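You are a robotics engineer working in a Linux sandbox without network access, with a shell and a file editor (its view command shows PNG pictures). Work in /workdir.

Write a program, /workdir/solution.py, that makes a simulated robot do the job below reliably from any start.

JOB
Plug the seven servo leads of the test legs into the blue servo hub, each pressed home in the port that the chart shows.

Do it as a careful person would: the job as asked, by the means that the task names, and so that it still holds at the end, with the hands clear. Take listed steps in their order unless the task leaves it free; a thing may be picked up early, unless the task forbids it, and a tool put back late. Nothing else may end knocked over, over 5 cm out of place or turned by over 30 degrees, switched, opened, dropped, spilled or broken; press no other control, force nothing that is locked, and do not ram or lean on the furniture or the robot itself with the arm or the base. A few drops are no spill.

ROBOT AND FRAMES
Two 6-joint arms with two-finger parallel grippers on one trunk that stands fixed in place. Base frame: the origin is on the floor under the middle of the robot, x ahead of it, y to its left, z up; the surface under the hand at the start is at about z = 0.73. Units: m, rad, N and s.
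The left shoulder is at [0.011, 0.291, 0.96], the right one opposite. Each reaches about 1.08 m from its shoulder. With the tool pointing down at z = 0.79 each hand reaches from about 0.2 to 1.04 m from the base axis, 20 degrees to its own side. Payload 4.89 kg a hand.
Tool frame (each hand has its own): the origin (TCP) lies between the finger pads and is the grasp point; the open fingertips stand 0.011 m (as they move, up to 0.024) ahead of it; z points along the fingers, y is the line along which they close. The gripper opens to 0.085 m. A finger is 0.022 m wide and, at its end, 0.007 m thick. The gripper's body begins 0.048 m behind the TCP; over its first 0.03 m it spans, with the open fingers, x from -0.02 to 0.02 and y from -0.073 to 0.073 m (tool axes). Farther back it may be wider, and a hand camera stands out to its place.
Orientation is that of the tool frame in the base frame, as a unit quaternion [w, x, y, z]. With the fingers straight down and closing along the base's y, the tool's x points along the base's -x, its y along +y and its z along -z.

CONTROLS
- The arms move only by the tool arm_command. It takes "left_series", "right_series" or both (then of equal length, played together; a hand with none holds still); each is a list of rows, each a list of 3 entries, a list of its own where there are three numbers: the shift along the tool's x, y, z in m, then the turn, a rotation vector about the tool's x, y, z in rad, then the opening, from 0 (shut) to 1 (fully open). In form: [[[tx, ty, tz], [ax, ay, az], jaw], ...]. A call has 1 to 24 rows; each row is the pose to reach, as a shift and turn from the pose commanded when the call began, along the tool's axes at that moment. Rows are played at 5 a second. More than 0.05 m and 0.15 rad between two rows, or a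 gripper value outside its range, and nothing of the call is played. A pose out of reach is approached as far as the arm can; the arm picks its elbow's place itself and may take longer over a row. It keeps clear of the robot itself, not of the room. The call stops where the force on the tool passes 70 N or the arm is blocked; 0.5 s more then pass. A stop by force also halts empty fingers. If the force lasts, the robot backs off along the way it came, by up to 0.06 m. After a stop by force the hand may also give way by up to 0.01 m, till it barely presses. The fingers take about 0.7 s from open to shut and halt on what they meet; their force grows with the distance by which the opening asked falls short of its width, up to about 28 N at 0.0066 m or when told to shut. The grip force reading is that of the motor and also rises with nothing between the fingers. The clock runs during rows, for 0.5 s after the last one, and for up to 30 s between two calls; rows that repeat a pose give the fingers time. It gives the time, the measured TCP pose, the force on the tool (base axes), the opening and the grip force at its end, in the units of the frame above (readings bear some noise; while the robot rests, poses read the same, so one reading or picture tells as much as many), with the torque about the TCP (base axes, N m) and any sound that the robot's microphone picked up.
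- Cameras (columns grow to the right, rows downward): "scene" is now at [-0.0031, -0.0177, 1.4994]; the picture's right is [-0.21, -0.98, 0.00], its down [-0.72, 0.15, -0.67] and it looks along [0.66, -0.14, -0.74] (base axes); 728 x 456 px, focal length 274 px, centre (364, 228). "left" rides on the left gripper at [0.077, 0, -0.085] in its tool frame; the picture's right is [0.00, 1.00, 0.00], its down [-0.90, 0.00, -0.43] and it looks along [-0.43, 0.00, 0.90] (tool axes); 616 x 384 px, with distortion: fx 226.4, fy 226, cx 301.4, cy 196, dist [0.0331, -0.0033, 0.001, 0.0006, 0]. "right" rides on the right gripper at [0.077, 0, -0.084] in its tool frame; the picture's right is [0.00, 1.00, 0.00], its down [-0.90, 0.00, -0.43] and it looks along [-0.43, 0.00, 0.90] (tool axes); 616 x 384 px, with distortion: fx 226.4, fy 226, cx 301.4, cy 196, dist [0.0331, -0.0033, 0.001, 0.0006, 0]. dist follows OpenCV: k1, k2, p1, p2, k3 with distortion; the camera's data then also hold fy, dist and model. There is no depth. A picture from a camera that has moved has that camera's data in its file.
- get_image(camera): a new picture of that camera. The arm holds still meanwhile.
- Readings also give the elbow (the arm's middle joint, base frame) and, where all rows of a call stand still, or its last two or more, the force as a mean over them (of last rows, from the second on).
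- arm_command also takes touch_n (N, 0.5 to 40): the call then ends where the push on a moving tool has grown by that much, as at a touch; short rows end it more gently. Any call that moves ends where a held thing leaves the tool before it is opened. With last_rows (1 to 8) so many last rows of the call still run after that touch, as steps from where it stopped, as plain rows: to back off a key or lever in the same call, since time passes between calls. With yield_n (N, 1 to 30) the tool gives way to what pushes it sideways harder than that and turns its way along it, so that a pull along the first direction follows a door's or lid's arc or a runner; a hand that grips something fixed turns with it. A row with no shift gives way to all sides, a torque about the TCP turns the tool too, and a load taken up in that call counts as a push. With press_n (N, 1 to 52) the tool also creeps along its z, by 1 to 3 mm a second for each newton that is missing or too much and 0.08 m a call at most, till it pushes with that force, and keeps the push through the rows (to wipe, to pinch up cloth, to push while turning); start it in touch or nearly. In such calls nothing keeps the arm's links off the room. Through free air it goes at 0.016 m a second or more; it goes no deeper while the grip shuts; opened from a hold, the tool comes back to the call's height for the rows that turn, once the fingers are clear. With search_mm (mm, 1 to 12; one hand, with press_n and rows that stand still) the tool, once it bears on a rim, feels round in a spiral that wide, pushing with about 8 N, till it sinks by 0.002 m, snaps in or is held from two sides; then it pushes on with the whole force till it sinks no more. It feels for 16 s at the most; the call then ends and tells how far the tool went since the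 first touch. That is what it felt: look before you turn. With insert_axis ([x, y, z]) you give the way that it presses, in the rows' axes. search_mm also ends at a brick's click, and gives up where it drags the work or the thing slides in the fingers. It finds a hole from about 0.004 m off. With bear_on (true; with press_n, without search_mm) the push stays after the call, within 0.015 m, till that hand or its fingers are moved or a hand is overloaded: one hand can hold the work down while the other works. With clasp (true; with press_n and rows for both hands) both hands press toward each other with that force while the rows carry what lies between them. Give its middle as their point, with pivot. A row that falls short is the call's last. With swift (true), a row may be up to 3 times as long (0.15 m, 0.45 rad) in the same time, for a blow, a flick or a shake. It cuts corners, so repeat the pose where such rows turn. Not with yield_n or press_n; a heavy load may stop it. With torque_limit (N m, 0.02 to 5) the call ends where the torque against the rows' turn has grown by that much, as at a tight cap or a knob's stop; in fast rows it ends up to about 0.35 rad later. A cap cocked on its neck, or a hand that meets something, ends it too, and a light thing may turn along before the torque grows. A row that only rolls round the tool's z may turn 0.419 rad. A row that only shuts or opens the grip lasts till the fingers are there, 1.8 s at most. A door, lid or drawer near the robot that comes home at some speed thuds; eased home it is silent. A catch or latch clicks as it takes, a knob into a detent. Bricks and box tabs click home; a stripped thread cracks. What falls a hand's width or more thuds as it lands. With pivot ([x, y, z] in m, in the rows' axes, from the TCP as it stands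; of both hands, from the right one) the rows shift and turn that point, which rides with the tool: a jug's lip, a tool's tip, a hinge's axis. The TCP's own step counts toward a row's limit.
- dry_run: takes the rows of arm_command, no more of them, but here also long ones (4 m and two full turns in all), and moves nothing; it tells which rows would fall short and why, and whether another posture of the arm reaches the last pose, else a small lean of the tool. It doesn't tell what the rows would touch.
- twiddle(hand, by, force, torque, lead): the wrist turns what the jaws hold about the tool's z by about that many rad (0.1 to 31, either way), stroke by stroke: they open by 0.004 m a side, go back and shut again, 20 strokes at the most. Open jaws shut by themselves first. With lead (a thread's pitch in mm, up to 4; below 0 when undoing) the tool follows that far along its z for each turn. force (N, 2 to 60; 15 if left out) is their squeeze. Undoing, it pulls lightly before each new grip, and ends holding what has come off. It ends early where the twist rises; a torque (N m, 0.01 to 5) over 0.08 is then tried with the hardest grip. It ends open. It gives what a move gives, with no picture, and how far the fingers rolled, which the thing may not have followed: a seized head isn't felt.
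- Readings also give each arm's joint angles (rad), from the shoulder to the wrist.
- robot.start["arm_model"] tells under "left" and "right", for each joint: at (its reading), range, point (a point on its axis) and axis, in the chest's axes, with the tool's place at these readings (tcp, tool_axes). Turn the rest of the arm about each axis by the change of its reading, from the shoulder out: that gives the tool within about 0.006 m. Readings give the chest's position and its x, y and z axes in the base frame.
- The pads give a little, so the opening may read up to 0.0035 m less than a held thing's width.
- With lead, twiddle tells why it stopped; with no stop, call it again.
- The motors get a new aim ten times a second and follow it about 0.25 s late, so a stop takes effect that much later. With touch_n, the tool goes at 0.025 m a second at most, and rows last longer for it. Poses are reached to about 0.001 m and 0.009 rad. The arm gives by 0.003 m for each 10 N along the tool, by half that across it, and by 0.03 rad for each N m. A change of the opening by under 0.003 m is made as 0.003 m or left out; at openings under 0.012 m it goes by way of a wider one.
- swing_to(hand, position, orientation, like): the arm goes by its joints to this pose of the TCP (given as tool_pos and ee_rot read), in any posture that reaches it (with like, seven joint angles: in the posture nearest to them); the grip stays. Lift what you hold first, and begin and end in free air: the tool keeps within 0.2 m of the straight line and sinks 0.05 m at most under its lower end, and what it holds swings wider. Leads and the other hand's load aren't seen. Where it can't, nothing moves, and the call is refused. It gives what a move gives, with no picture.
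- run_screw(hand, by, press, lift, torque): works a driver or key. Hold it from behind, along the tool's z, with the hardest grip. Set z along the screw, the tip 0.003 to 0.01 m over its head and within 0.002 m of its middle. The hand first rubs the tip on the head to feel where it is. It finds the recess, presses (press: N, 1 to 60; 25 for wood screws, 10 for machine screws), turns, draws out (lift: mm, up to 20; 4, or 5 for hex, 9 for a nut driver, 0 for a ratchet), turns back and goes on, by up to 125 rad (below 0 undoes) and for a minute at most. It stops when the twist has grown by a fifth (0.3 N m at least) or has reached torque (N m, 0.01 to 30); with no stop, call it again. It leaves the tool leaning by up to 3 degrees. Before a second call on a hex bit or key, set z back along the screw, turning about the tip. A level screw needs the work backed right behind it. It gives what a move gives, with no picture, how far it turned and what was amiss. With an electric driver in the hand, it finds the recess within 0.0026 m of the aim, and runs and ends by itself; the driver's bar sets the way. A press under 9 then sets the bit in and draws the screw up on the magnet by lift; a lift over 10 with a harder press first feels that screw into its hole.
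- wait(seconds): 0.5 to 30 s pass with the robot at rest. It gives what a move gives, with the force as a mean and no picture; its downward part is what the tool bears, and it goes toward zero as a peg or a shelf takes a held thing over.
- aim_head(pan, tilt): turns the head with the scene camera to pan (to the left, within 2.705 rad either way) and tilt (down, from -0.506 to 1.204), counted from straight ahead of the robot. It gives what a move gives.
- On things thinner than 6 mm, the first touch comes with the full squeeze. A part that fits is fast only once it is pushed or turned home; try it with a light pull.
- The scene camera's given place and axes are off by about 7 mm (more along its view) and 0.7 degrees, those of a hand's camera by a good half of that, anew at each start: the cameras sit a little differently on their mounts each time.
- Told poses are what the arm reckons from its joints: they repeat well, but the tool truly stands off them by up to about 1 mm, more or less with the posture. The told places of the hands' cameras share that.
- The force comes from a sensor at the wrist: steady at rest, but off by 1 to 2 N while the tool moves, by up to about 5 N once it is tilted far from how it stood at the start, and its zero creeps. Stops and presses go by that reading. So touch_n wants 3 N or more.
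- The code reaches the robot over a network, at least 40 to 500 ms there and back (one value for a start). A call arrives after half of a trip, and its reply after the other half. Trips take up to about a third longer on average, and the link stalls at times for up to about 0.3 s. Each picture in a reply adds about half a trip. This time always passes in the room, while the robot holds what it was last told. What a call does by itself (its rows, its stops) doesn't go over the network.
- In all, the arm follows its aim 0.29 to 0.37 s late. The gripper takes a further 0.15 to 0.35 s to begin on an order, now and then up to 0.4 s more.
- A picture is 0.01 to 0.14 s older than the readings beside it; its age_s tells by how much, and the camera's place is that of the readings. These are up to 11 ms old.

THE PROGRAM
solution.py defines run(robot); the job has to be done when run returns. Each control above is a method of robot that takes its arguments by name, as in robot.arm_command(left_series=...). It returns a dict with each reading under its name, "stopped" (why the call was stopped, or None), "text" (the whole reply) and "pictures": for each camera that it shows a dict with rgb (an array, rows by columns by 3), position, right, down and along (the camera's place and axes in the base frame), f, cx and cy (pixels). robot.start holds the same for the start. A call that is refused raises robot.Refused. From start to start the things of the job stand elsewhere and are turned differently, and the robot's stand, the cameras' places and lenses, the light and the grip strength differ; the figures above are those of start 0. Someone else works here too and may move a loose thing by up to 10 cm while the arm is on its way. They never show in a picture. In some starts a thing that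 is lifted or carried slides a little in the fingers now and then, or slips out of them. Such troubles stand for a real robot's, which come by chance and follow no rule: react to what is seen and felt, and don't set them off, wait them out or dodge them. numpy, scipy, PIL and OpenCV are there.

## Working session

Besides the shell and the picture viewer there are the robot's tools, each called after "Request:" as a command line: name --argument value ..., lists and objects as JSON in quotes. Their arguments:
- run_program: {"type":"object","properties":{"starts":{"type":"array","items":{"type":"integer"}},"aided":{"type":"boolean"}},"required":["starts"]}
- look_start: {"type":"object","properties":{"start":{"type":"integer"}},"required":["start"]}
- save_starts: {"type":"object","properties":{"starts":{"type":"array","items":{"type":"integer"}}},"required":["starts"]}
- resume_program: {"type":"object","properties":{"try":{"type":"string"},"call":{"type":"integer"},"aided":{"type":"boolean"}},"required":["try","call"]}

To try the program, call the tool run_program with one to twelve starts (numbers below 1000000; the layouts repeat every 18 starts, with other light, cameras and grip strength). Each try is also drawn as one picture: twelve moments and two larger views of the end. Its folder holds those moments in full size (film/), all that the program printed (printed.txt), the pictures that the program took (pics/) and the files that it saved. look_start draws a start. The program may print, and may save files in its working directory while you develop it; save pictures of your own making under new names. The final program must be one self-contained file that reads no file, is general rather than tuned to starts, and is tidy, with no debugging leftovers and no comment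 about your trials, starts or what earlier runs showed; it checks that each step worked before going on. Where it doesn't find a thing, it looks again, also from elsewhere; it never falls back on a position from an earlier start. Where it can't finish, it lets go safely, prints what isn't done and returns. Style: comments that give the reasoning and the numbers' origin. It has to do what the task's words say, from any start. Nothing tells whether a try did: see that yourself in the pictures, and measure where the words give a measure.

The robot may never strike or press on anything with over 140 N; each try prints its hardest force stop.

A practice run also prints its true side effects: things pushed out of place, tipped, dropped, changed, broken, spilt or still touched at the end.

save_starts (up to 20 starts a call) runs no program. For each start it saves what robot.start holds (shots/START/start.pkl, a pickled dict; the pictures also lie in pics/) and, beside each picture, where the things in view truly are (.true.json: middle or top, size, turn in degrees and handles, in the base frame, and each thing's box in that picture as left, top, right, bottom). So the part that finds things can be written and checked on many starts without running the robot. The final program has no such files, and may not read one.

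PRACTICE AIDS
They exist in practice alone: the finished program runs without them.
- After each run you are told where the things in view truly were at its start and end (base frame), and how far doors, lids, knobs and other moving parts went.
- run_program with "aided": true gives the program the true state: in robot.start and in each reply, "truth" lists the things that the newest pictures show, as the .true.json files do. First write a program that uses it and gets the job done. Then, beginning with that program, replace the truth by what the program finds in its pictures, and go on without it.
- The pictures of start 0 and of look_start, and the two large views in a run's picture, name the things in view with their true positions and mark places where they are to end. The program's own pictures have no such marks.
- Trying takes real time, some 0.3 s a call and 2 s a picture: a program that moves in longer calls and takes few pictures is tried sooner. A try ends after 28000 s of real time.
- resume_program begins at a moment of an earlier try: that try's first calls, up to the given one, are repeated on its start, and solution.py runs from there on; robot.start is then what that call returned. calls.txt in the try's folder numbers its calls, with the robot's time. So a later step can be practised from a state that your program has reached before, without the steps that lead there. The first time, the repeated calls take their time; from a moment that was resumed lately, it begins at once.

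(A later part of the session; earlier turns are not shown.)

```bash
cd /workdir && cat src/c_plug.py src/d_chart.py
```

```text
# ---------------------------------------------------------------- the plugs
# Plug frame: origin where the nose leaves the body, z along the nose, x out of a broad face.

CHROMA = np.array([[1, -1, 0], [1, 1, -2]]) / np.sqrt([[2], [6]])


def chroma(rgb):
    """Colour without its brightness: a point of the plane with grey at the origin."""
    rgb = np.asarray(rgb, np.float32)
    return (rgb @ CHROMA.T / (rgb.sum(-1, keepdims=True) + 15)).astype(np.float32)


def unlikeness(rgb, colour):
    """How far off a colour is; shade and glare change its strength, so hue counts more."""
    seen, wanted = chroma(rgb), chroma(COLOURS[colour])
    if colour == "white":
        return np.linalg.norm(seen, axis=-1)
    along = wanted / np.linalg.norm(wanted)
    return np.hypot(seen @ [-along[1], along[0]], 0.5 * (seen - wanted) @ along)


def colour_of(rgb):
    return np.array(list(COLOURS))[np.argmin([unlikeness(rgb, colour) for colour in COLOURS], 0)]


def colour_map(view, colour):
    """How much of the colour each pixel holds. Hues over 27 degrees off, the neighbours', give none."""
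    if colour is None or colour == "white":
        return grey(view.rgb)
    along = chroma(TINTS[colour]) / np.linalg.norm(chroma(TINTS[colour]))
    seen = view.rgb @ CHROMA.T
    return np.maximum(seen @ along - 2 * abs(seen @ [-along[1], along[0]]), 0).astype(np.float32)


def slopes(view, colour, blur):
    """The colour map's gradient, evened out so that a clear edge gives about 1 in sun and in shade."""
    if (colour, blur) not in view.memo:
        image = cv2.GaussianBlur(colour_map(view, colour), (0, 0), blur)
        slope = np.dstack([cv2.Sobel(image, cv2.CV_32F, 1, 0), cv2.Sobel(image, cv2.CV_32F, 0, 1)]) / 8
        power = cv2.GaussianBlur((slope ** 2).sum(-1), (0, 0), 2.5 * blur)
        grain = (1 + 0.025 * cv2.GaussianBlur(grey(view.rgb), (0, 0), 4)) / blur
        view.memo[colour, blur] = slope / np.sqrt(2 * power + grain ** 2)[..., None]
    return view.memo[colour, blur]


def loops(corners, pieces):
    """Closed runs of points round four-cornered faces."""
    corners = np.asarray(corners, float)
    share = (np.arange(pieces) / pieces)[:, None]
    points = corners[:, :, None] * (1 - share) + np.roll(corners, -1, 1)[:, :, None] * share
    return np.concatenate([points.reshape(len(corners), -1, 3), corners[:, :1]], 1)


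def block(rear, front, pieces):
    """The faces between two rectangles (half x, half y, z), each anticlockwise as seen from outside."""
    back, ahead = ([[sx * x, sy * y, z] for sx, sy in ((1, 1), (-1, 1), (-1, -1), (1, -1))]
                   for x, y, z in (rear, front))
    return loops([[back[k - 1], back[k], ahead[k], ahead[k - 1]] for k in range(4)] + [back[::-1], ahead], pieces)


BODY_FACES = block((THICK / 2, WIDE / 2, -LONG), (THICK / 2, WIDE / 2, 0), 4)
NOSE_FACES = block((2.5 * MM, 5.5 * MM, 0), (2.5 * MM, 5.5 * MM, NOSE), 2)[:4]
# The body at half its size: what is left to test for overlaps when a fit is 3 mm off.
BODY_CORE = (BODY_FACES.reshape(-1, 3) - [0, 0, LONG / 2]) / 2
BOOT_FACES = block((2 * MM, 2 * MM, -LONG - BOOT), (2.8 * MM, 2.8 * MM, -LONG), 2)[:5]


def placed(poses, points):
    """The points in each of many frames."""
    flat = np.asarray(points, float).reshape(-1, 3) @ poses[:, :3, :3].transpose(0, 2, 1) + poses[:, None, :3, 3]
    return flat.reshape(len(poses), *np.shape(points))


def standout(view, slope, poses, faces, lit=False):
    """For each pose, how evenly the map rises all round into the faces that the camera sees: -1 to 1.

    Edges between two seen faces cancel, which leaves the outline. With lit, a face counts as far
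    as it looks up: a white side is no brighter than the table.
    """
    points = placed(poses, faces)
    pixels = view.project(points)
    step, middle = np.diff(pixels, axis=2), (pixels[:, :, 1:] + pixels[:, :, :-1]) / 2
    rise = view.sample(middle.reshape(len(poses), -1, 2), slope, cv2.INTER_LINEAR).reshape(middle.shape)
    rise = rise * view.inside(middle)[..., None]
    inflow = (rise[..., 0] * step[..., 1] - rise[..., 1] * step[..., 0]).sum(2)
    area = (middle[..., 1] * step[..., 0]).sum(2)
    weight = (area > 0).astype(float)
    if lit:
        normals = np.cross(faces[:, 1] - faces[:, 0], faces[:, -2] - faces[:, 0])
        normals /= np.linalg.norm(normals, axis=1, keepdims=True)
        weight *= np.clip(1.4 * poses[:, 2, :3] @ normals.T, 0, 1)
    # An outline is about 4.2 times as long as the root of the area inside it.
    return (weight * inflow).sum(1) / (4.2 * np.sqrt(np.maximum(area, 0).sum(1)) + 1e-6)


def plug_score(views, colour):
    """A measure for climb of how well a plug explains the pictures: coloured body, black boot, pale nose."""
    def score(poses, level):
        # Blurred edges draw from farther, sharp ones place better.
        blur, total = 1.6 if level < 2 else 0.9, 0
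        for view in views:
            bright = slopes(view, None, blur)
            body = standout(view, slopes(view, colour, blur), poses, BODY_FACES, lit=colour == "white")
            boot = -standout(view, bright, poses, BOOT_FACES)
            nose = standout(view, bright, poses, NOSE_FACES, lit=True)
            # The parts count about by their outlines' lengths; the minimum rewards having both.
            total = total + 0.45 * body + 0.25 * boot + 0.15 * nose + 0.15 * np.minimum(body, boot)
        return total / len(views)

    return score


def scatter(poses, spread, count, dice):
    """Copies of the poses, each shifted and turned at random in its own axes."""
    steps = dice.uniform(-1, 1, (count, 6)) * spread
    moves = np.tile(np.eye(4), (count, 1, 1))
    moves[:, :3, 3], moves[:, :3, :3] = steps[:, :3], turn(steps[:, 3:])
    return poses[np.arange(count) % len(poses)] @ moves


def climb(score, starts, spread, count=600, rounds=6):
    """(score, pose) of the best pose found by scattering ever closer round the best so far."""
    dice = np.random.default_rng(0)
    best, spread = np.reshape(starts, (-1, 4, 4)), np.asarray(spread, float)
    for level in range(rounds):
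        poses = np.concatenate([best, scatter(best, spread * 0.5 ** level, count, dice)])
        values = score(poses, level)
        best = poses[np.argsort(-values)[:max(1, count // 50 >> level)]]
    return values.max(), best[0]


def shows(views, plug, colour):
    """Whether the body has this colour, as far as leads and glare leave it to be seen.

    Sockets and numerals are white too, but hold black or blue. So white must be white all over,
    with nothing darker than a shadow makes it: 0.35 of the brightest.
    """
    points = apply(plug, [[[0, y * MM, z * MM] for y in (-4, 0, 4) for z in (-4, -7.5, -11, -14.5, -18)]])
    seen = np.concatenate([view.sample(view.project(points)) for view in views])
    right = (colour_of(seen) == colour) & (grey(seen) > 0.35 * grey(seen).max(1, keepdims=True))
    return right.mean() > (0.88 if colour == "white" else 0.5)


def centre_of(plug):
    return apply(plug, [0, 0, -LONG / 2])


def lying(place, yaw, table, pitch=0.0):
    """A plug on the table with its body's middle over the place; at yaw 0 its nose points to the robot.

    With a pitch it lies nose down, as when its lead props it up.
    """
    plug = pose([place[0], place[1], 0], facing(yaw, pitch - np.pi / 2)) @ pose([0, 0, LONG / 2])
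    lowest = min(apply(plug, faces)[..., 2].min() for faces in (BODY_FACES, NOSE_FACES, BOOT_FACES))
    return shifted(plug, UP * (table - lowest))


def levelled(plug, table):
    """The pose as the pads will leave it, or None unless the plug lies about broad side down on the table."""
    x, y, z = -plug[:3, 2]
    level = lying(centre_of(plug), np.arctan2(y, x), table, np.arcsin(np.clip(z, -1, 1)))
    # Closing pads roll a plug back from 25 degrees. Its nose may point 35 degrees down or 12 up.
    if abs(plug[2, 1]) < 0.42 and -0.2 < z < 0.57 and abs(centre_of(plug)[2] - centre_of(level)[2]) < 5 * MM:
        return level
    return None


def marks(views, colour, middle, half, heights, count):
    """Points near the middle where all views show a plug's most telling part, likeliest first.

    That is the body's colour or, as white is much like the table, the black boot.
    """
    step, layers = 1.5 * MM, []
    for height in heights:
        maps = []
        for view in views:
            x, y = grid(half[0], half[1], step)
            pixels = view.project(np.stack([x + middle[0], y + middle[1], 0 * x + height], -1))
            bright = view.sample(pixels, grey(view.rgb), cv2.INTER_LINEAR)
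            around = cv2.GaussianBlur(bright, (0, 0), 5) + 10
            if colour == "white":
                # Closing fills dark spots and lines alike; the opening then drops the lines.
                spots = cv2.morphologyEx(bright, cv2.MORPH_BLACKHAT, np.ones((9, 9)))
                spots = cv2.GaussianBlur(spots, (0, 0), 1.2) - cv2.GaussianBlur(spots, (0, 0), 4)
            else:
                spots = view.sample(pixels, colour_map(view, colour), cv2.INTER_LINEAR)
                spots = cv2.GaussianBlur(cv2.morphologyEx(spots, cv2.MORPH_OPEN, np.ones((4, 4))), (0, 0), 3)
                spots = spots - cv2.GaussianBlur(spots, (0, 0), 9)
            maps.append(spots / around * view.inside(pixels))
        layers.append(np.min(maps, 0))
    best, level = np.max(layers, 0), np.argmax(layers, 0)
    peaks = np.argwhere((best == cv2.dilate(best, np.ones((9, 9)))) & (best > 0.02))
    # Sockets, screws and the other boots are dark spots too.
    peaks = peaks[np.argsort(-best[tuple(peaks.T)])][:10 * count if colour == "white" else count]
    return [np.array([x[r, c] + middle[0], y[r, c] + middle[1], heights[level[r, c]]]) for r, c in peaks]


def about(mark, colour, rotations):
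    """Plug poses with these rotations that have their telling part on the mark."""
    poses = np.tile(pose(mark), (len(rotations), 1, 1))
    poses[:, :3, :3] = rotations
    return poses @ pose([0, 0, LONG + BOOT / 2 if colour == "white" else LONG / 2])


def best_at_marks(views, colour, hub, spots, rotations, spread):
    """(score, pose) of the best plug of this colour that has one of the rotations on one of the spots."""
    def sifted(fits):
        fits = [(value, plug) for value, plug in fits
                if shows(views, plug, colour) and not buried(hub, apply(plug, BODY_CORE))]
        return sorted(fits, key=lambda fit: -fit[0])

    score = plug_score(views, colour)
    rough = sifted(climb(score, about(spot, colour, rotations), spread, 300, 2) for spot in spots)
    return (sifted(climb(score, plug, spread) for _, plug in rough[:2]) + [(0.0, None)])[0]


def find_lying(views, colour, hub, middle, half):
    """(score, pose) of this plug lying flat on the table near the middle."""
    spots = marks(views, colour, middle, half, [table_of(hub) + THICK / 2], 3)
    rotations = [facing(yaw, -np.pi / 2) for yaw in np.radians(np.arange(0, 360, 10))]
    return best_at_marks(views, colour, hub, spots, rotations, [0, 4 * MM, 4 * MM, 0.2, 0, 0])


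def find_tumbled(views, colour, hub, middle, half):
    """(score, pose) of this plug in any attitude: on its side, on the hub, or propped up by its lead."""
    spots = marks(views, colour, middle, half, table_of(hub) + np.arange(6, 70, 3) * MM, 3)
    rotations = Rotation.from_quat(np.random.default_rng(0).normal(size=(1200, 4))).as_matrix()
    return best_at_marks(views, colour, hub, spots, rotations, [3 * MM] * 3 + [0.3] * 3)


def find_plug(views, colour, hub, middle, half):
    """(score, pose) of the plug near the middle. Two views tell whether it lies flat."""
    score, plug = find_lying(views, colour, hub, middle, half)
    others = [] if score > SURE_FIT else [find_tumbled(views, colour, hub, middle, half)]
    if plug is not None:
        others.append(climb(plug_score(views, colour), plug, [4 * MM, 2 * MM, 3 * MM, 0.1, 0.4, 0.3], rounds=7))
    # With three more ways to move, a free fit always gains a little: that is taken off.
    return max([(score, plug)] + [(value - 0.07, other) for value, other in others], key=lambda fit: fit[0])


# ---------------------------------------------------------------- the legs and the chart
# Chart frame: origin in the middle numeral's tile, x up the board, y to the left along the row.

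TILE_FACES = loops([[[sx * TILE[0] / 2, k * TILE_PITCH + sy * TILE[1] / 2, 0]
                     for sx, sy in ((1, 1), (-1, 1), (-1, -1), (1, -1))] for k in range(-3, 4)], 3)
PLATE_FACES = block((PLATE[0] / 2, PLATE[1] / 2, 0), (PLATE[0] / 2, PLATE[1] / 2, PLATE[2]), 16)


def find_legs(views, hub):
    """(score, pose) of the wooden plate that the legs stand on, anywhere within a lead's length of the hub."""
    def score(poses, level):
        blur = 4.0 if level < 2 else 1.6
        return np.mean([standout(view, slopes(view, "wood", blur), poses, PLATE_FACES) for view in views], 0)

    starts = [hub @ pose([x, y, -HUB_HEIGHT]) for x in np.arange(0.1, 0.3, 0.01) for y in np.arange(-0.2, 0.2, 0.01)]
    return climb(score, starts, [10 * MM, 10 * MM, 0, 0, 0, 0.3])


def find_chart(view, middle, table):
    """(score, pose) of the row of dark tiles. Any two colour swatches give a guess at it."""
    spots = [spot for colour in COLOURS if colour != "white"
             for spot in marks([view], colour, middle, (0.25, 0.4), [table + SWATCH_HEIGHT], 2)]
    starts = []
    for first in spots:
        for second in spots:
            x, y, _ = second - first
            if y > max(1.5 * TILE_PITCH, abs(x)):
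                axes = turn([0, 0, np.arctan2(-x, y)]) @ turn([0, CHART_LEAN - np.pi / 2, 0])
                starts += [pose(first, axes) @ pose([SWATCH_BELOW, k * TILE_PITCH, 0]) for k in range(-1, 4)]
    if not starts:
        return 0.0, None

    def score(poses, level):
        return -standout(view, slopes(view, None, 2.0 if level < 2 else 0.9), poses, TILE_FACES) / np.sqrt(7)

    return climb(score, starts, [6 * MM, 6 * MM, 15 * MM, 0.08, 0.08, 0.04], 1000, 7)


def hub_numerals(views, hub):
    """The numeral at each socket. The median over the views drops fingers and glare."""
    def glyph(view, place):
        flat = grey(view.flatten(pose(place, hub[:3, :3]) @ pose([-DIGIT_AHEAD, 0, 0]), 10 * MM, 8 * MM, MM / 2)[0])
        return (flat - flat.mean()) / (flat.std() + 5)

    return [np.median([glyph(view, place) for view in views], 0) for place in port_places(hub)]


def read_chart(view, chart, numerals):
    """{colour: socket index}, or None if a column is in doubt.

    The chart is set in the hub's typeface, so its numerals are matched against the hub's own.
    """
    likeness, offness = [], []
    for k in range(-3, 4):
        tile = chart @ pose([0, k * TILE_PITCH, 0])
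        flat = grey(view.flatten(tile, 26 * MM, 21 * MM, NUMERAL_SCALE * MM / 2)[0])
        likeness.append([match(flat, numeral, 2).max() for numeral in numerals])
        swatch = np.median(view.flatten(tile @ pose([-SWATCH_BELOW, 0, 0]), 9 * MM, 6 * MM, 3 * MM)[0], (0, 1))
        offness.append([unlikeness(swatch, colour) for colour in COLOURS])
    sockets, colours = np.argmax(likeness, 1), np.argmin(offness, 1)
    if len(set(sockets)) < 7 or len(set(colours)) < 7 or np.max(likeness, 1).min() < 0.6:
        return None
    return {list(COLOURS)[colour]: int(socket) for colour, socket in zip(colours, sockets)}
```

```bash
cd /workdir && cat src/e_arm.py; cat dev_spy.py
```

```text
# ---------------------------------------------------------------- the arms

class Mishap(Exception):
    """A step did not work; the text says how."""


class Stopped(Mishap):
    """The robot ended a move early: at a touch, or because the held thing was gone."""


# Half the hand's outline from the fingertips back: z, inner y, outer y, half x. The sizes are the
# robot's stated ones, filled in from its pictures. The fingers' y counts from the pads.
FINGER_OUTLINE = np.array([[23.5, 0, 7, 11], [12, 0, 12, 11], [-14, 0, 15, 13.5], [-27, 0, 31, 13.5]]) * MM
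PALM_OUTLINE = np.array([[-62, 0, 68, 20], [-80, 0, 66, 38], [-140, 0, 50, 45], [-300, 0, 60, 60]]) * MM
FINGERTIP = FINGER_OUTLINE[0, 0]
CAMERA_PLACE, CAMERA_HALF = np.array([77, 0, -85]) * MM, 25 * MM


def hand_points(opening):
    """Points on the hand's surface in the tool frame."""
    outline = np.vstack([FINGER_OUTLINE + [0, opening / 2, opening / 2, 0], PALM_OUTLINE])
    rows = np.concatenate([np.linspace(a, b, 4, endpoint=False) for a, b in zip(outline, outline[1:])])
    points = [[sx * half, sy * y, z] for z, inner, outer, half in rows
              for sx in (-1, 0, 1) for sy in (-1, 1) for y in (inner, (inner + outer) / 2, outer)]
    corners = [[x, y, z] for x in (-1, 1) for y in (-1, 1) for z in (-1, 1)]
    return np.vstack([points, CAMERA_PLACE + CAMERA_HALF * np.array(corners)])


def box(frame, low, high):
    """An obstacle: the frame of its middle, and its half size."""
    low, high = np.array(low, float), np.array(high, float)
    return frame @ pose((low + high) / 2), (high - low) / 2


def clearance(poses, points, boxes):
    """For each pose, how far the points that ride on it stay outside all the boxes."""
    poses, points = np.reshape(poses, (-1, 4, 4)), np.vstack([np.transpose(points), np.ones(len(points))])
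    return np.min([(abs(np.linalg.inv(frame)[:3] @ poses @ points) - half[:, None]).max(1).min(1)
                   for frame, half in boxes], 0)


class Arm:
    """One arm with its camera, moved by absolute poses."""

    def __init__(self, robot, name):
        self.robot, self.name = robot, name
        self.side = 1 if name == "left" else -1
        self.mount = np.zeros(6)
        self.hub = None
        self.reply = robot.start
        self.aim = self.pose
        self.jaw = min(1.0, self.opening / FULL_OPEN)

    def reading(self, what):
        return self.reply[f"{self.name}_{what}"]

    @property
    def pose(self):
        w, x, y, z = self.reading("ee_rot")
        return pose(self.reading("tool_pos"), Rotation.from_quat([x, y, z, w]).as_matrix())

    @property
    def opening(self):
        return self.reading("opening")

    @property
    def force(self):
        return np.array(self.reading("wrist_force"))

    @property
    def table(self):
        return table_of(self.hub)

    def port(self, index):
        """The pose of a plug that is home in this socket."""
        return pose(port_places(self.hub)[index], self.hub[:3, :3] @ facing(0, 0))

    def heard(self, sound):
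        return sound in str(self.reply.get("heard"))

    def look(self):
        return View(self.robot.get_image(camera=self.name)["pictures"][self.name], self.mount)

    def rows(self, poses):
        steps = [np.linalg.inv(self.aim) @ each for each in poses]
        return {f"{self.name}_series": [[step[:3, 3].tolist(), rotvec(step[:3, :3]).tolist(), self.jaw]
                                        for step in steps]}

    def steps(self, goals, stride):
        """Poses a row apart on the straight lines through the goals. A row may go 0.05 m and 0.15 rad."""
        poses, last = [], self.aim
        for goal in goals:
            distance, angle = gap(last, goal)
            count = int(np.ceil(max(distance / stride, angle / 0.12, 1e-6)))
            poses += [between(last, goal, (k + 1) / count) for k in range(count)]
            last = goal
        return poses

    def reaches(self, *goals):
        try:
            return "fall short" not in self.robot.dry_run(**self.rows(goals))["text"]
        except self.robot.Refused:
            return False

    def play(self, poses, **options):
        """One call. Rows count from the commanded pose, which a stop resets to the measured one."""
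        try:
            self.reply = self.robot.arm_command(**self.rows(poses), **options)
        except self.robot.Refused as why:
            raise Mishap(f"a move is refused: {why}")
        if self.reply["stopped"]:
            self.aim = self.pose
            raise Stopped(self.reply["stopped"])
        self.aim = poses[-1]

    def move(self, *goals, stride=40 * MM, **options):
        """Go through the goals in free air."""
        poses = self.steps(goals, stride)
        for first in range(0, len(poses), 23):
            part = poses[first:first + 23]
            # The arm trails its aim by up to 0.37 s: a still row lets it settle.
            self.play(part + part[-1:], **options)
            distance, angle = gap(self.pose, self.aim)
            # The commanded pose is never told. Readings scatter round it by joint friction, so
            # half of a small difference is taken over, and all of a large one.
            self.aim = between(self.aim, self.pose, 0.5 if distance < 1.5 * MM else 1.0)
            if distance > 12 * MM or angle > 0.06:
                raise Mishap("a pose is out of reach")

    def feel(self, force, *goals):
        """Go gently through the goals or to a touch; gives how far short of the last the tool stands."""
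        try:
            self.move(*goals, stride=5 * MM, touch_n=force)
        except Stopped:
            pass
        return gap(self.pose, goals[-1])[0]

    def bear(self, goal):
        """Command a pose that contact may keep the tool from reaching; the arm acts as a spring."""
        self.play(self.steps([goal], 1.5 * MM) + [goal] * 2)

    def grip(self, width):
        self.jaw = width / FULL_OPEN
        self.play([self.aim])


import pickle,sys,traceback,time
np.set_printoptions(precision=4,suppress=True,linewidth=200)
LIMIT=470; LOG=[]; TAG=['']; DETAIL=[]; SPY=[None]
_print=print
def note(*a): DETAIL.append('#%d '%SPY[0].n+' '.join(map(str,a)))
def print(*a): note('PRINT',*a); _print('#%d'%SPY[0].n,*[str(x)[:150] for x in a])
class Spy:
    def __init__(s,r): s._r=r; s.start=r.start; s.Refused=r.Refused; s.truth={}; s.n=0; s.last=r.start; s.note(r.start)
    def note(s,g):
        for t in g.get('truth',[]): s.truth[t['name']]=t
    def __getattr__(s,k):
        def f(**kw):
            if s.n>LIMIT and TAG[0]!='end': raise KeyError('too many calls')
            g=getattr(s._r,k)(**kw); s.n+=1
            if k=='get_image': s.note(g); LOG.append((s.n,TAG[0],kw['camera'],{a:b for a,b in s.last.items() if a not in('pictures','truth','arm_model')},g))
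            elif 'left_tool_pos' in g: s.last=g
            if k=='dry_run' and 'short' in g['text']: note('dry',g['text'][:160])
            if g.get('heard') or g.get('stopped'): note('heard',g.get('heard'),'stop',str(g.get('stopped'))[:120])
            if 'pop' in str(g.get('heard')) or 'thud' in str(g.get('heard')): _print('#%d'%s.n,TAG[0],'heard',g.get('heard'))
            return g
        return f
def tinfo(c):
    t=SPY[0].truth.get(c+' plug'); return 'truth %s yaw %s tilt %s'%(t['centre'],t['yaw'],t['tilt']) if t else ''
def pinfo(p): return 'None' if p is None else 'c %s yaw %.0f tilt %.0f up %.2f'%(apply(p,[0,0,-0.0105]),np.degrees(np.arctan2(-p[1,2],-p[0,2]))+90,np.degrees(np.arccos(-p[2,2])),p[2,0])
def tagged(name):
    f=getattr(Job,name)
    def g(self,*a,**k):
        old=TAG[0]; c=[x for x in a if isinstance(x,str)]
        if name!='regard' or True: TAG[0]=(c[0]+' ' if c else '')+name
        try: out=f(self,*a,**k)
        finally: TAG[0]=old
        if name=='locate': note(c[0],'located',pinfo(out),tinfo(c[0]))
        if name=='pick': note(c[0],'picked',pinfo(self.seen[c[0]]),tinfo(c[0]),'hold',1e3*(out-HOLD)[:3,3],a[0].name,a[0].opening)
        if name=='regard': note(c[0],'regard',1e3*(out-HOLD)[:3,3],pinfo(a[0].pose@np.linalg.inv(out)),tinfo(c[0])); self._hold=out; self._c=c[0]; k and note('rise %.1f'%(1e3*((a[0].pose@np.linalg.inv(out))[2,3]-self._port[2,3])))
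        if name=='lay_out': (note if c[0]=='white' and not a[2] else print)(c[0],'laid out from',pinfo(a[1]),'to',pinfo(self.seen[c[0]])[:42],out[0].name)
        if name=='meet_hub': note(a[0].name,'hub',a[0].hub[:3,3],np.degrees(yaw_of(a[0].hub)),a[0].mount); META[a[0].name]=(a[0].hub,a[0].mount.copy())
        if name=='survey': note('legs',self.local(self.legs[:3,3]),self.ports,self.order()); META['state']=(self.legs,self.furniture,self.ports,dict(self.seen),dict(self.rests))
        if name=='push' and not out: _print('#%d'%SPY[0].n,getattr(self,'_c',''),'miss')
        if name=='let_go': note('let go',a[0].opening)
        if name=='inspect':
            print('rises',' '.join('%s %.1f'%(c[0],r/MM) for c,r in out.items()))
        if name=='touch_hub': note('touch %.1f'%(1e3*(out[2,3]-a[1][2,3])),'slide %.1f'%(1e3*((out@a[2])[2,3]-(a[1]@HOLD)[2,3]))); self._port=out
        return out
    setattr(Job,name,g)
META={}
for name in 'meet_hub meet_legs meet_chart survey locate pick regard lay_out lean_over touch_hub push let_go inspect press_again'.split(): tagged(name)
def logged(name):
    f=globals()[name]
    def g(*a,**k):
        out=f(*a,**k); note(name,*[x for x in a if isinstance(x,str)],'%.2f'%out[0],pinfo(out[1]) if name[5] in 'lt' and name!='find_legs' else ''); return out
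    globals()[name]=g
for name in 'find_lying find_tumbled find_legs find_chart find_hub'.split(): logged(name)
_climb=climb
def climb(score,starts,spread,count=600,rounds=6):
    out=_climb(score,starts,spread,count,rounds)
    if sys._getframe(1).f_code.co_name in('pick','regard','inspect'): note('  fit',sys._getframe(1).f_code.co_name,'%.2f'%out[0])
    return out
_bear=Arm.bear
def bear(self,goal):
    _bear(self,goal); J=META['job']
    if hasattr(J,'_hold'): note('  bear',(1e3*((self.pose@np.linalg.inv(J._hold))[:3,3]-self.port(J.ports[J._c])[:3,3])).round(1),(self.force-sys._getframe(1).f_locals.get('idle',0)).round(1))
Arm.bear=bear
_init=Job.__init__
def init(self,robot): _init(self,robot); META['job']=self
Job.__init__=init
_run=run
def run(robot):
    robot=SPY[0]=Spy(robot); t0=time.process_time()
    try: _run(robot)
    except Exception: _print(traceback.format_exc()[-900:])
    finally:
        TAG[0]='end'; robot.get_image(camera='scene')
        for c in COLOURS: note(c,tinfo(c))
        note('cpu',time.process_time()-t0)
        META.pop('job',None); pickle.dump(LOG,open('log.pkl','wb')); pickle.dump(META,open('meta.pkl','wb')); open('detail.txt','w').write('\n'.join(DETAIL)+'\n')
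```

```bash
cd /workdir && sed -n 1,330p src/f_job.py
```

```text
# ---------------------------------------------------------------- the job

SAFE_HEIGHT = 0.23                  # over the table; the legs are 0.171 m tall
WRIST_YAW = np.radians(115)         # how far the wrist turns either way in all postures used here
OPENINGS = (30 * MM, 22 * MM)       # for coming down round a plug: with room, and in a tight place
CAGE = 19 * MM                      # loose round a plug, but too close for it to turn
LET_GO = 17.5 * MM                  # as wide as the fingers can open between two seated plugs
# The tool in the plug's frame. The hand leans 45 degrees along the plug, so one grip serves both
# on the table and at the socket. The fingers' lower corner is 1.2 mm over the table and 18.5 mm
# behind the shoulder, which keeps their other corner 3 mm off the hub when the plug is home.
CORNER = pose([-11 * MM, 0, FINGERTIP])
HOLD = pose([-4.3 * MM, 0, -18.5 * MM], turn([0, -np.pi / 4, 0])) @ np.linalg.inv(CORNER)
# A spot on the hub's top between a socket's frame and its numeral.
IN_FRONT = 14 * MM
# How the leaning arm yields, in N/m, downward and sideways.
STIFFNESS, SIDE_STIFFNESS = 2.2 / MM, 6 / MM
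# The catch takes about 15 N, push fits 30 N at most, and the pads keep their hold up to about 34 N.
FULL_PUSH, HARD_PUSH = 22.0, 29.0
# Places to look over, in the hub's frame: both sides, behind, in front, and the far corners.
LOOKOUTS = [(-0.02, 0.23), (0.08, 0.0), (-0.02, -0.23), (-0.04, 0.0), (0.12, 0.25), (0.12, -0.25)]


def raised(frame, height):
    return shifted(frame, UP * max(0.0, height - frame[2, 3]))


def column(tool):
    """The poses that the tool passes as it comes straight down."""
    return [shifted(tool, UP * rise) for rise in (0, 0.01, 0.025, 0.05, 0.08, 0.11, 0.14)]


def off_table(tool, opening, table):
    """The pose, raised as far as is needed to keep the fingers 1 mm over the table."""
    return shifted(tool, UP * max(0.0, table + MM - apply(tool, hand_points(opening))[:, 2].min()))


def over(port, ahead, height):
    """The pose of an upright plug this far in front of a socket, with its nose this high over the hub."""
    return port @ pose([ahead, 0, -NOSE - height])


class Job:
    def __init__(self, robot):
        self.left, self.right = self.arms = [Arm(robot, "left"), Arm(robot, "right")]
        self.hub = self.legs = None
        self.furniture = []
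        self.ports = {}     # colour: socket index, from the chart
        self.seen = {}      # colour: where the loose plug was last seen
        self.rests = {}     # colour: where it last lay flat, which its lead is known to reach
        self.home = set()   # the colours that are plugged in
        self.proud = {}     # colour: how far it stands over home

    # ------------------------------------------------------------ getting about

    def local(self, point):
        return apply(np.linalg.inv(self.hub), point)

    def obstacles(self, but=None):
        """Boxes round all that the hand must not touch, except the plug that it is after."""
        body = ([-THICK / 2, -WIDE / 2, -LONG - BOOT], [THICK / 2, WIDE / 2, NOSE])
        plugs = [self.left.port(self.ports[colour]) if colour in self.home else self.seen.get(colour)
                 for colour in self.ports if colour != but]
        return self.furniture + [box(plug, *body) for plug in plugs if plug is not None]

    def room(self, tools, opening, but=None):
        return clearance(tools, hand_points(opening), self.obstacles(but)).min()

    def flight(self, arm, goal):
        """The way to a goal over everything on the table, the arches of the leads too."""
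        start, end = (raised(each, TABLE_Z + SAFE_HEIGHT) for each in (arm.aim, goal))
        # The wrist cannot turn all the way round, so a wide turn goes by the straight-ahead pose.
        middle = [pose((start[:3, 3] + end[:3, 3]) / 2, facing(0, 0))] if gap(start, end)[1] > 2 else []
        return [start, *middle, end, goal]

    def park(self, arm):
        rest = pose([0.48, arm.side * 0.40, 1.02], facing(0, 0))
        if gap(arm.aim, rest)[0] > 0.02:
            arm.move(*self.flight(arm, rest))

    def take_over(self, arm):
        self.park(self.right if arm is self.left else self.left)

    def fly(self, arm, goal):
        self.take_over(arm)
        arm.move(*self.flight(arm, goal))

    def can_fly(self, arm, *goals):
        self.take_over(arm)
        return arm.reaches(*self.flight(arm, goals[0]), *goals[1:])

    def nearer_first(self, point):
        return self.arms if self.local(point)[1] > 0 else self.arms[::-1]

    # ------------------------------------------------------------ getting to know the bench

    def meet_hub(self, arm):
        """Find the hub and calibrate this arm's camera on it; gives the pictures."""
        for x, y in ((0.52, arm.side * 0.08), (0.45, -arm.side * 0.1), (0.62, arm.side * 0.25), (0.62, 0)):
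            self.fly(arm, pose([x, y, 1.02], facing(0, 0)))
            views = [arm.look()]
            hub = find_hub(views[0])[1]
            if len(see_ports(views[0], hub, 9 * MM)) < 3:
                continue
            # Leans and a yaw make the mount's error and the hub's place show differently.
            for x, z, yaw, leans in ((0, 0.11, 0, (-40, -25, -15)), (0.02, 0.06, 0, (-5, 5)),
                                     (0, 0.07, -arm.side * 50, (5, 15)), (-0.01, 0.09, 0, (40,))):
                goals = (hub @ pose([x, 0, z], facing(*np.radians([yaw, lean]))) for lean in leans)
                goal = next((each for each in goals if arm.reaches(shifted(each, [0.01, 0, 0]))), None)
                if goal is not None:
                    arm.move(goal)
                    views.append(arm.look())
            hub, count, miss = calibrate(views, hub)
            if count >= 18 and miss < 0.4:
                arm.hub = hub
                return views
            arm.mount[:] = 0
        raise Mishap("the hub is not to be seen")

    def meet_legs(self, arm, views):
        for y in (0.1, -0.1, None):
            score, self.legs = find_legs(views, self.hub)
            if score > 0.2:
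                # Plate and feet, then the legs and waist with 6 mm to spare.
                self.furniture += [box(self.legs, [-0.061, -0.087, 0], [0.061, 0.087, 0.02]),
                                   box(self.legs, [-0.041, -0.064, 0], [0.05, 0.064, 0.178])]
                return
            if y is not None:
                self.fly(arm, self.hub @ pose([0.05, y, 0.2], facing(0, 0.2)))
                views = [arm.look()]
        raise Mishap("the legs are not to be seen")

    def meet_chart(self, numerals):
        """Look along the back of the table till the chart can be read."""
        for x, y in ((0.04, 0.28), (0.0, 0.38), (0.02, 0.15), (0.04, -0.28), (0.0, -0.1), (-0.05, 0.28)):
            arm = self.left if y > 0 else self.right
            self.fly(arm, self.hub @ pose([x, y, 0.24], facing(0, np.radians(38))))
            view = arm.look()
            score, chart = find_chart(view, apply(self.hub, [0.3, y, 0]), arm.table)
            self.ports = score > 0.6 and read_chart(view, chart, numerals) or {}
            if self.ports:
                # The board, with 15 mm to spare.
                self.furniture.append(box(chart, [-0.15, -0.195, -0.1], [0.08, 0.195, 0.015]))
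                return
        raise Mishap("the chart cannot be read")

    def survey(self):
        for arm in self.arms:
            self.park(arm)
        self.meet_hub(self.right)
        views = self.meet_hub(self.left)
        self.hub = self.left.hub
        # The hub with 1.5 mm to spare, and the tabs that it is screwed down by.
        self.furniture = [box(self.hub, [-HUB_FRONT - 1.5 * MM, -HUB_HALF - 1.5 * MM, -HUB_HEIGHT],
                              [HUB_BACK + 1.5 * MM, HUB_HALF + 1.5 * MM, 1.5 * MM]),
                          box(self.hub, [-0.018, -0.128, -HUB_HEIGHT], [0.012, 0.128, 6 * MM - HUB_HEIGHT])]
        self.meet_legs(self.left, views)
        self.meet_chart(hub_numerals(views, self.hub))
        for x, y in LOOKOUTS:
            if len(self.seen) < len(self.ports):
                middle = apply(self.hub, [x, y, 0])
                arm, views = self.look_down(middle)
                for colour in self.ports:
                    if colour not in self.seen:
                        score, plug = find_lying(views, colour, arm.hub, middle, (0.1, 0.18))
                        if score > FAIR_FIT:
                            self.seen[colour] = self.rests[colour] = plug

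    def hemmed_in(self, frame):
        """Whether a plug or a hand is between hub and legs."""
        x, y, _ = self.local(frame[:3, 3])
        return x > HUB_BACK and abs(y) < HUB_HALF

    def order(self):
        """First what lies between hub and legs, before other leads arch over it. Then side by side,
        the plug that passes most sockets first, so that none is carried under a lead."""
        def rank(colour):
            if colour not in self.seen or self.hemmed_in(self.seen[colour]):
                return 0, 0
            return (1, self.ports[colour]) if self.local(self.seen[colour][:3, 3])[1] < 0 else (2, -self.ports[colour])

        return sorted(self.ports, key=rank)

    # ------------------------------------------------------------ finding a plug

    def look_down(self, middle, yaw=0.0):
        """Two pictures of a place, 8 cm apart; gives the arm that took them too."""
        for arm in self.nearer_first(middle):
            for height in (0.15, 0.18, 0.21, SAFE_HEIGHT):
                centre = pose([middle[0], middle[1], arm.table + height], facing(yaw, 0))
                goals = [centre @ pose([-0.01, way * arm.side * 0.04, 0]) for way in (-1, 1)]
                if self.room(column(goals[0]) + column(goals[1]), OPENINGS[0]) > 0.01:
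                    break
            if self.can_fly(arm, *goals):
                arm.jaw = OPENINGS[0] / FULL_OPEN
                self.fly(arm, goals[0])
                first = arm.look()
                arm.move(goals[1])
                return arm, [first, arm.look()]
        raise Mishap("a place to look from is out of reach")

    def locate(self, colour):
        """The plug's pose, seen from right above: where it last was, else anywhere round the hub."""
        places = [apply(self.hub, [x, y, 0]) for x, y in LOOKOUTS]
        if colour in self.seen:
            last = centre_of(self.seen[colour])
            places = [last] + sorted(places, key=lambda place: np.linalg.norm(place[:2] - last[:2]))
        best, found = POOR_FIT, None
        # A second round, with the hand turned, looks past what hid the plug in the first.
        for yaw, middle in product((0.0, 1.0), places):
            yaw *= -np.sign(self.local(middle)[1])
            arm, views = self.look_down(middle, yaw)
            score, plug = find_plug(views, colour, arm.hub, middle, (0.1, 0.16))
            if score > POOR_FIT and np.linalg.norm((centre_of(plug) - middle)[:2]) > 0.05:
                arm, views = self.look_down(centre_of(plug), yaw)
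                score, plug = find_plug(views, colour, arm.hub, centre_of(plug), (0.05, 0.05))
            if score > best:
                best, found = score, plug
            if best > FAIR_FIT:
                break
        if found is not None:
            level = levelled(found, arm.table)
            if level is not None:
                found = self.rests[colour] = level
            self.seen[colour] = found
        return found

    # ------------------------------------------------------------ picking up and putting down

    def ready_grip(self, colour, plug, spare=0.0):
        """The widest opening with which the lying plug can be taken in the grip for the socket, or None."""
        if abs(yaw_of(plug)) < WRIST_YAW:
            for opening in OPENINGS:
                if self.room(column(plug @ HOLD), opening, colour) > spare:
                    return opening
        return None

    def behind_first(self, plug):
        """The arms, first the one on whose side the wrist would be in the grip for the socket."""
        return self.nearer_first(apply(plug @ HOLD, [0, 0, -0.2]))

    def come_down(self, arm, colour, tool, opening):
        """Bring the open fingers to 15 mm over a grip, feeling the way where it is narrow."""
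        arm.jaw = opening / FULL_OPEN
        narrow = self.room(column(tool)[3:], opening, colour) < 0.01
        self.fly(arm, shifted(tool, UP * (0.14 if narrow else 0.05)))
        if arm.feel(8, shifted(tool, UP * 0.015)) > 3 * MM:
            raise Mishap("something is in the hand's way")

    def close_on(self, arm, tool, widths):
        # A fingertip may land on a lead, which is 3 mm thick; the grip is still good then.
        if arm.feel(6, tool) > 4 * MM:
            raise Mishap("the fingers cannot get down beside it")
        arm.grip(0)
        if not widths[0] < arm.opening < widths[1]:
            raise Mishap(f"the fingers shut to {arm.opening / MM:.1f} mm")

    def pick(self, arm, colour, expected):
        """Take the lying plug that the open fingers stand over; gives the tool's pose in the plug's frame."""
        def laid(centre, like):
            return lying(centre, yaw_of(like), arm.table, np.arcsin(-expected[2, 2]))

        # The plug may have been moved meanwhile, and the palm drags at its lead, mostly backward.
        # So the hand looks and follows until little is left to follow.
        plug = expected
        for _ in range(3):
            starts = [laid(centre_of(plug) + plug[:3, 2] * slide * MM, plug) for slide in range(-16, 9, 4)]
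            score, fit = climb(plug_score([arm.look()], colour), starts, [0, 6 * MM, 4 * MM, 0.3, 0, 0])
            # White in the hand's shadow shows little more than its boot, a quarter of the score.
            if score < (0.25 if colour == "white" else FAIR_FIT):
                raise Mishap("it is no longer where it was")
            step = np.linalg.norm((centre_of(fit) - centre_of(plug))[:2])
            # Where the hand has no room to follow the plug's turn, the pads turn it back as they shut.
            plug = next((each for each in (laid(centre_of(fit), fit), laid(centre_of(fit), expected))
                         if self.room(each @ HOLD, arm.opening, colour) > -1.5 * MM), None)
            if plug is None:
                raise Mishap("it has shifted into a tight place")
            self.seen[colour] = plug
            tool = off_table(plug @ HOLD, arm.opening, arm.table)
            arm.move(shifted(tool, UP * (arm.aim[2, 3] - tool[2, 3])), stride=5 * MM)
            if step < 3.5 * MM:
                break
        self.close_on(arm, tool, (WIDE - 1.5 * MM, WIDE + 1.2 * MM))
        # The pads have turned the plug along them and pushed it to their middle.
        hold = np.linalg.inv(plug) @ arm.pose
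        return pose([hold[0, 3], 0, hold[2, 3]], turn([0, rotvec(hold[:3, :3])[1], 0]))

    def regard(self, arm, colour, hold, slides=range(-12, 9, 4)):
        """The hold as the hand's camera shows it, trying these slides (mm) along the plug.

        The camera faces the plug's broad side, so it sees such a slide, and the sideways offset
        between the true fingers and the arm's reckoning.
        """
        if abs(arm.opening - WIDE) > 2 * MM:
            raise Mishap("it has slipped in the fingers")
        starts = [arm.pose @ np.linalg.inv(hold) @ pose([0, 0, slide * MM]) for slide in slides]
        score, plug = climb(plug_score([arm.look()], colour), starts, [0, 1.5 * MM, 3 * MM, 0, 0, 0], 300)
        # Of an upright white plug only the boot counts, and that lies in shade.
        return np.linalg.inv(plug) @ arm.pose if score > 0.12 else hold

    def ascent(self, plug, axes):
        """Plug poses from where it lies up to the lane in front of the sockets, where it has these axes.

        In the lane the plug passes 25 mm over the seated ones, and its lead slides over theirs.
        """
        x, y, _ = self.local(plug[:3, 3])
        inward = (self.legs[:3, 3] - plug[:3, 3]) * [1, 1, 0]
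        # Far from the legs the lead has no slack to spare; near them the hand needs room to turn.
        slack = 0.015 * inward / np.linalg.norm(inward) if abs(y) > HUB_HALF else np.zeros(3)
        away = self.hub[:3, 0] * min(0.0, 0.04 - x)
        high = raised(shifted(plug, slack), self.hub[2, 3] + (0.025 if abs(y) > HUB_HALF + 0.02 else 0.05))
        return [shifted(plug, UP * 0.02 + slack / 2), high, shifted(high, away),
                pose(apply(self.hub, [-0.02, np.clip(y, -0.15, 0.15), 0.057]), axes)]

    def resting_places(self, colour, table):
        """Flat poses from which the plug can be taken for the socket, those most like its last one first."""
        y = self.local(self.seen[colour][:3, 3])[1]
        rest = self.rests.get(colour, lying(apply(self.hub, [0.04, np.copysign(0.17, y), 0]), 0, table))
        middle, legs = centre_of(rest), self.legs[:3, 3]
        # The lead is known to reach to where the plug lay, and to its socket.
        tether = 5 * MM + max(np.linalg.norm((each - legs)[:2])
                              for each in (middle, port_places(self.hub)[self.ports[colour]]))

        def effort(shift):
            # Backing the plug up bunches its lead under the palm, so that counts threefold.
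            return np.hypot(*shift) + 2 * max(0.0, -rest[:2, 2] @ shift)

        sizes = np.array([4, 8, 12, 18, 26, 36, 48, 62, 80, 100, 120]) * MM
        shifts = np.array(sorted(product(np.r_[-sizes, 0, sizes], repeat=2), key=effort))
```

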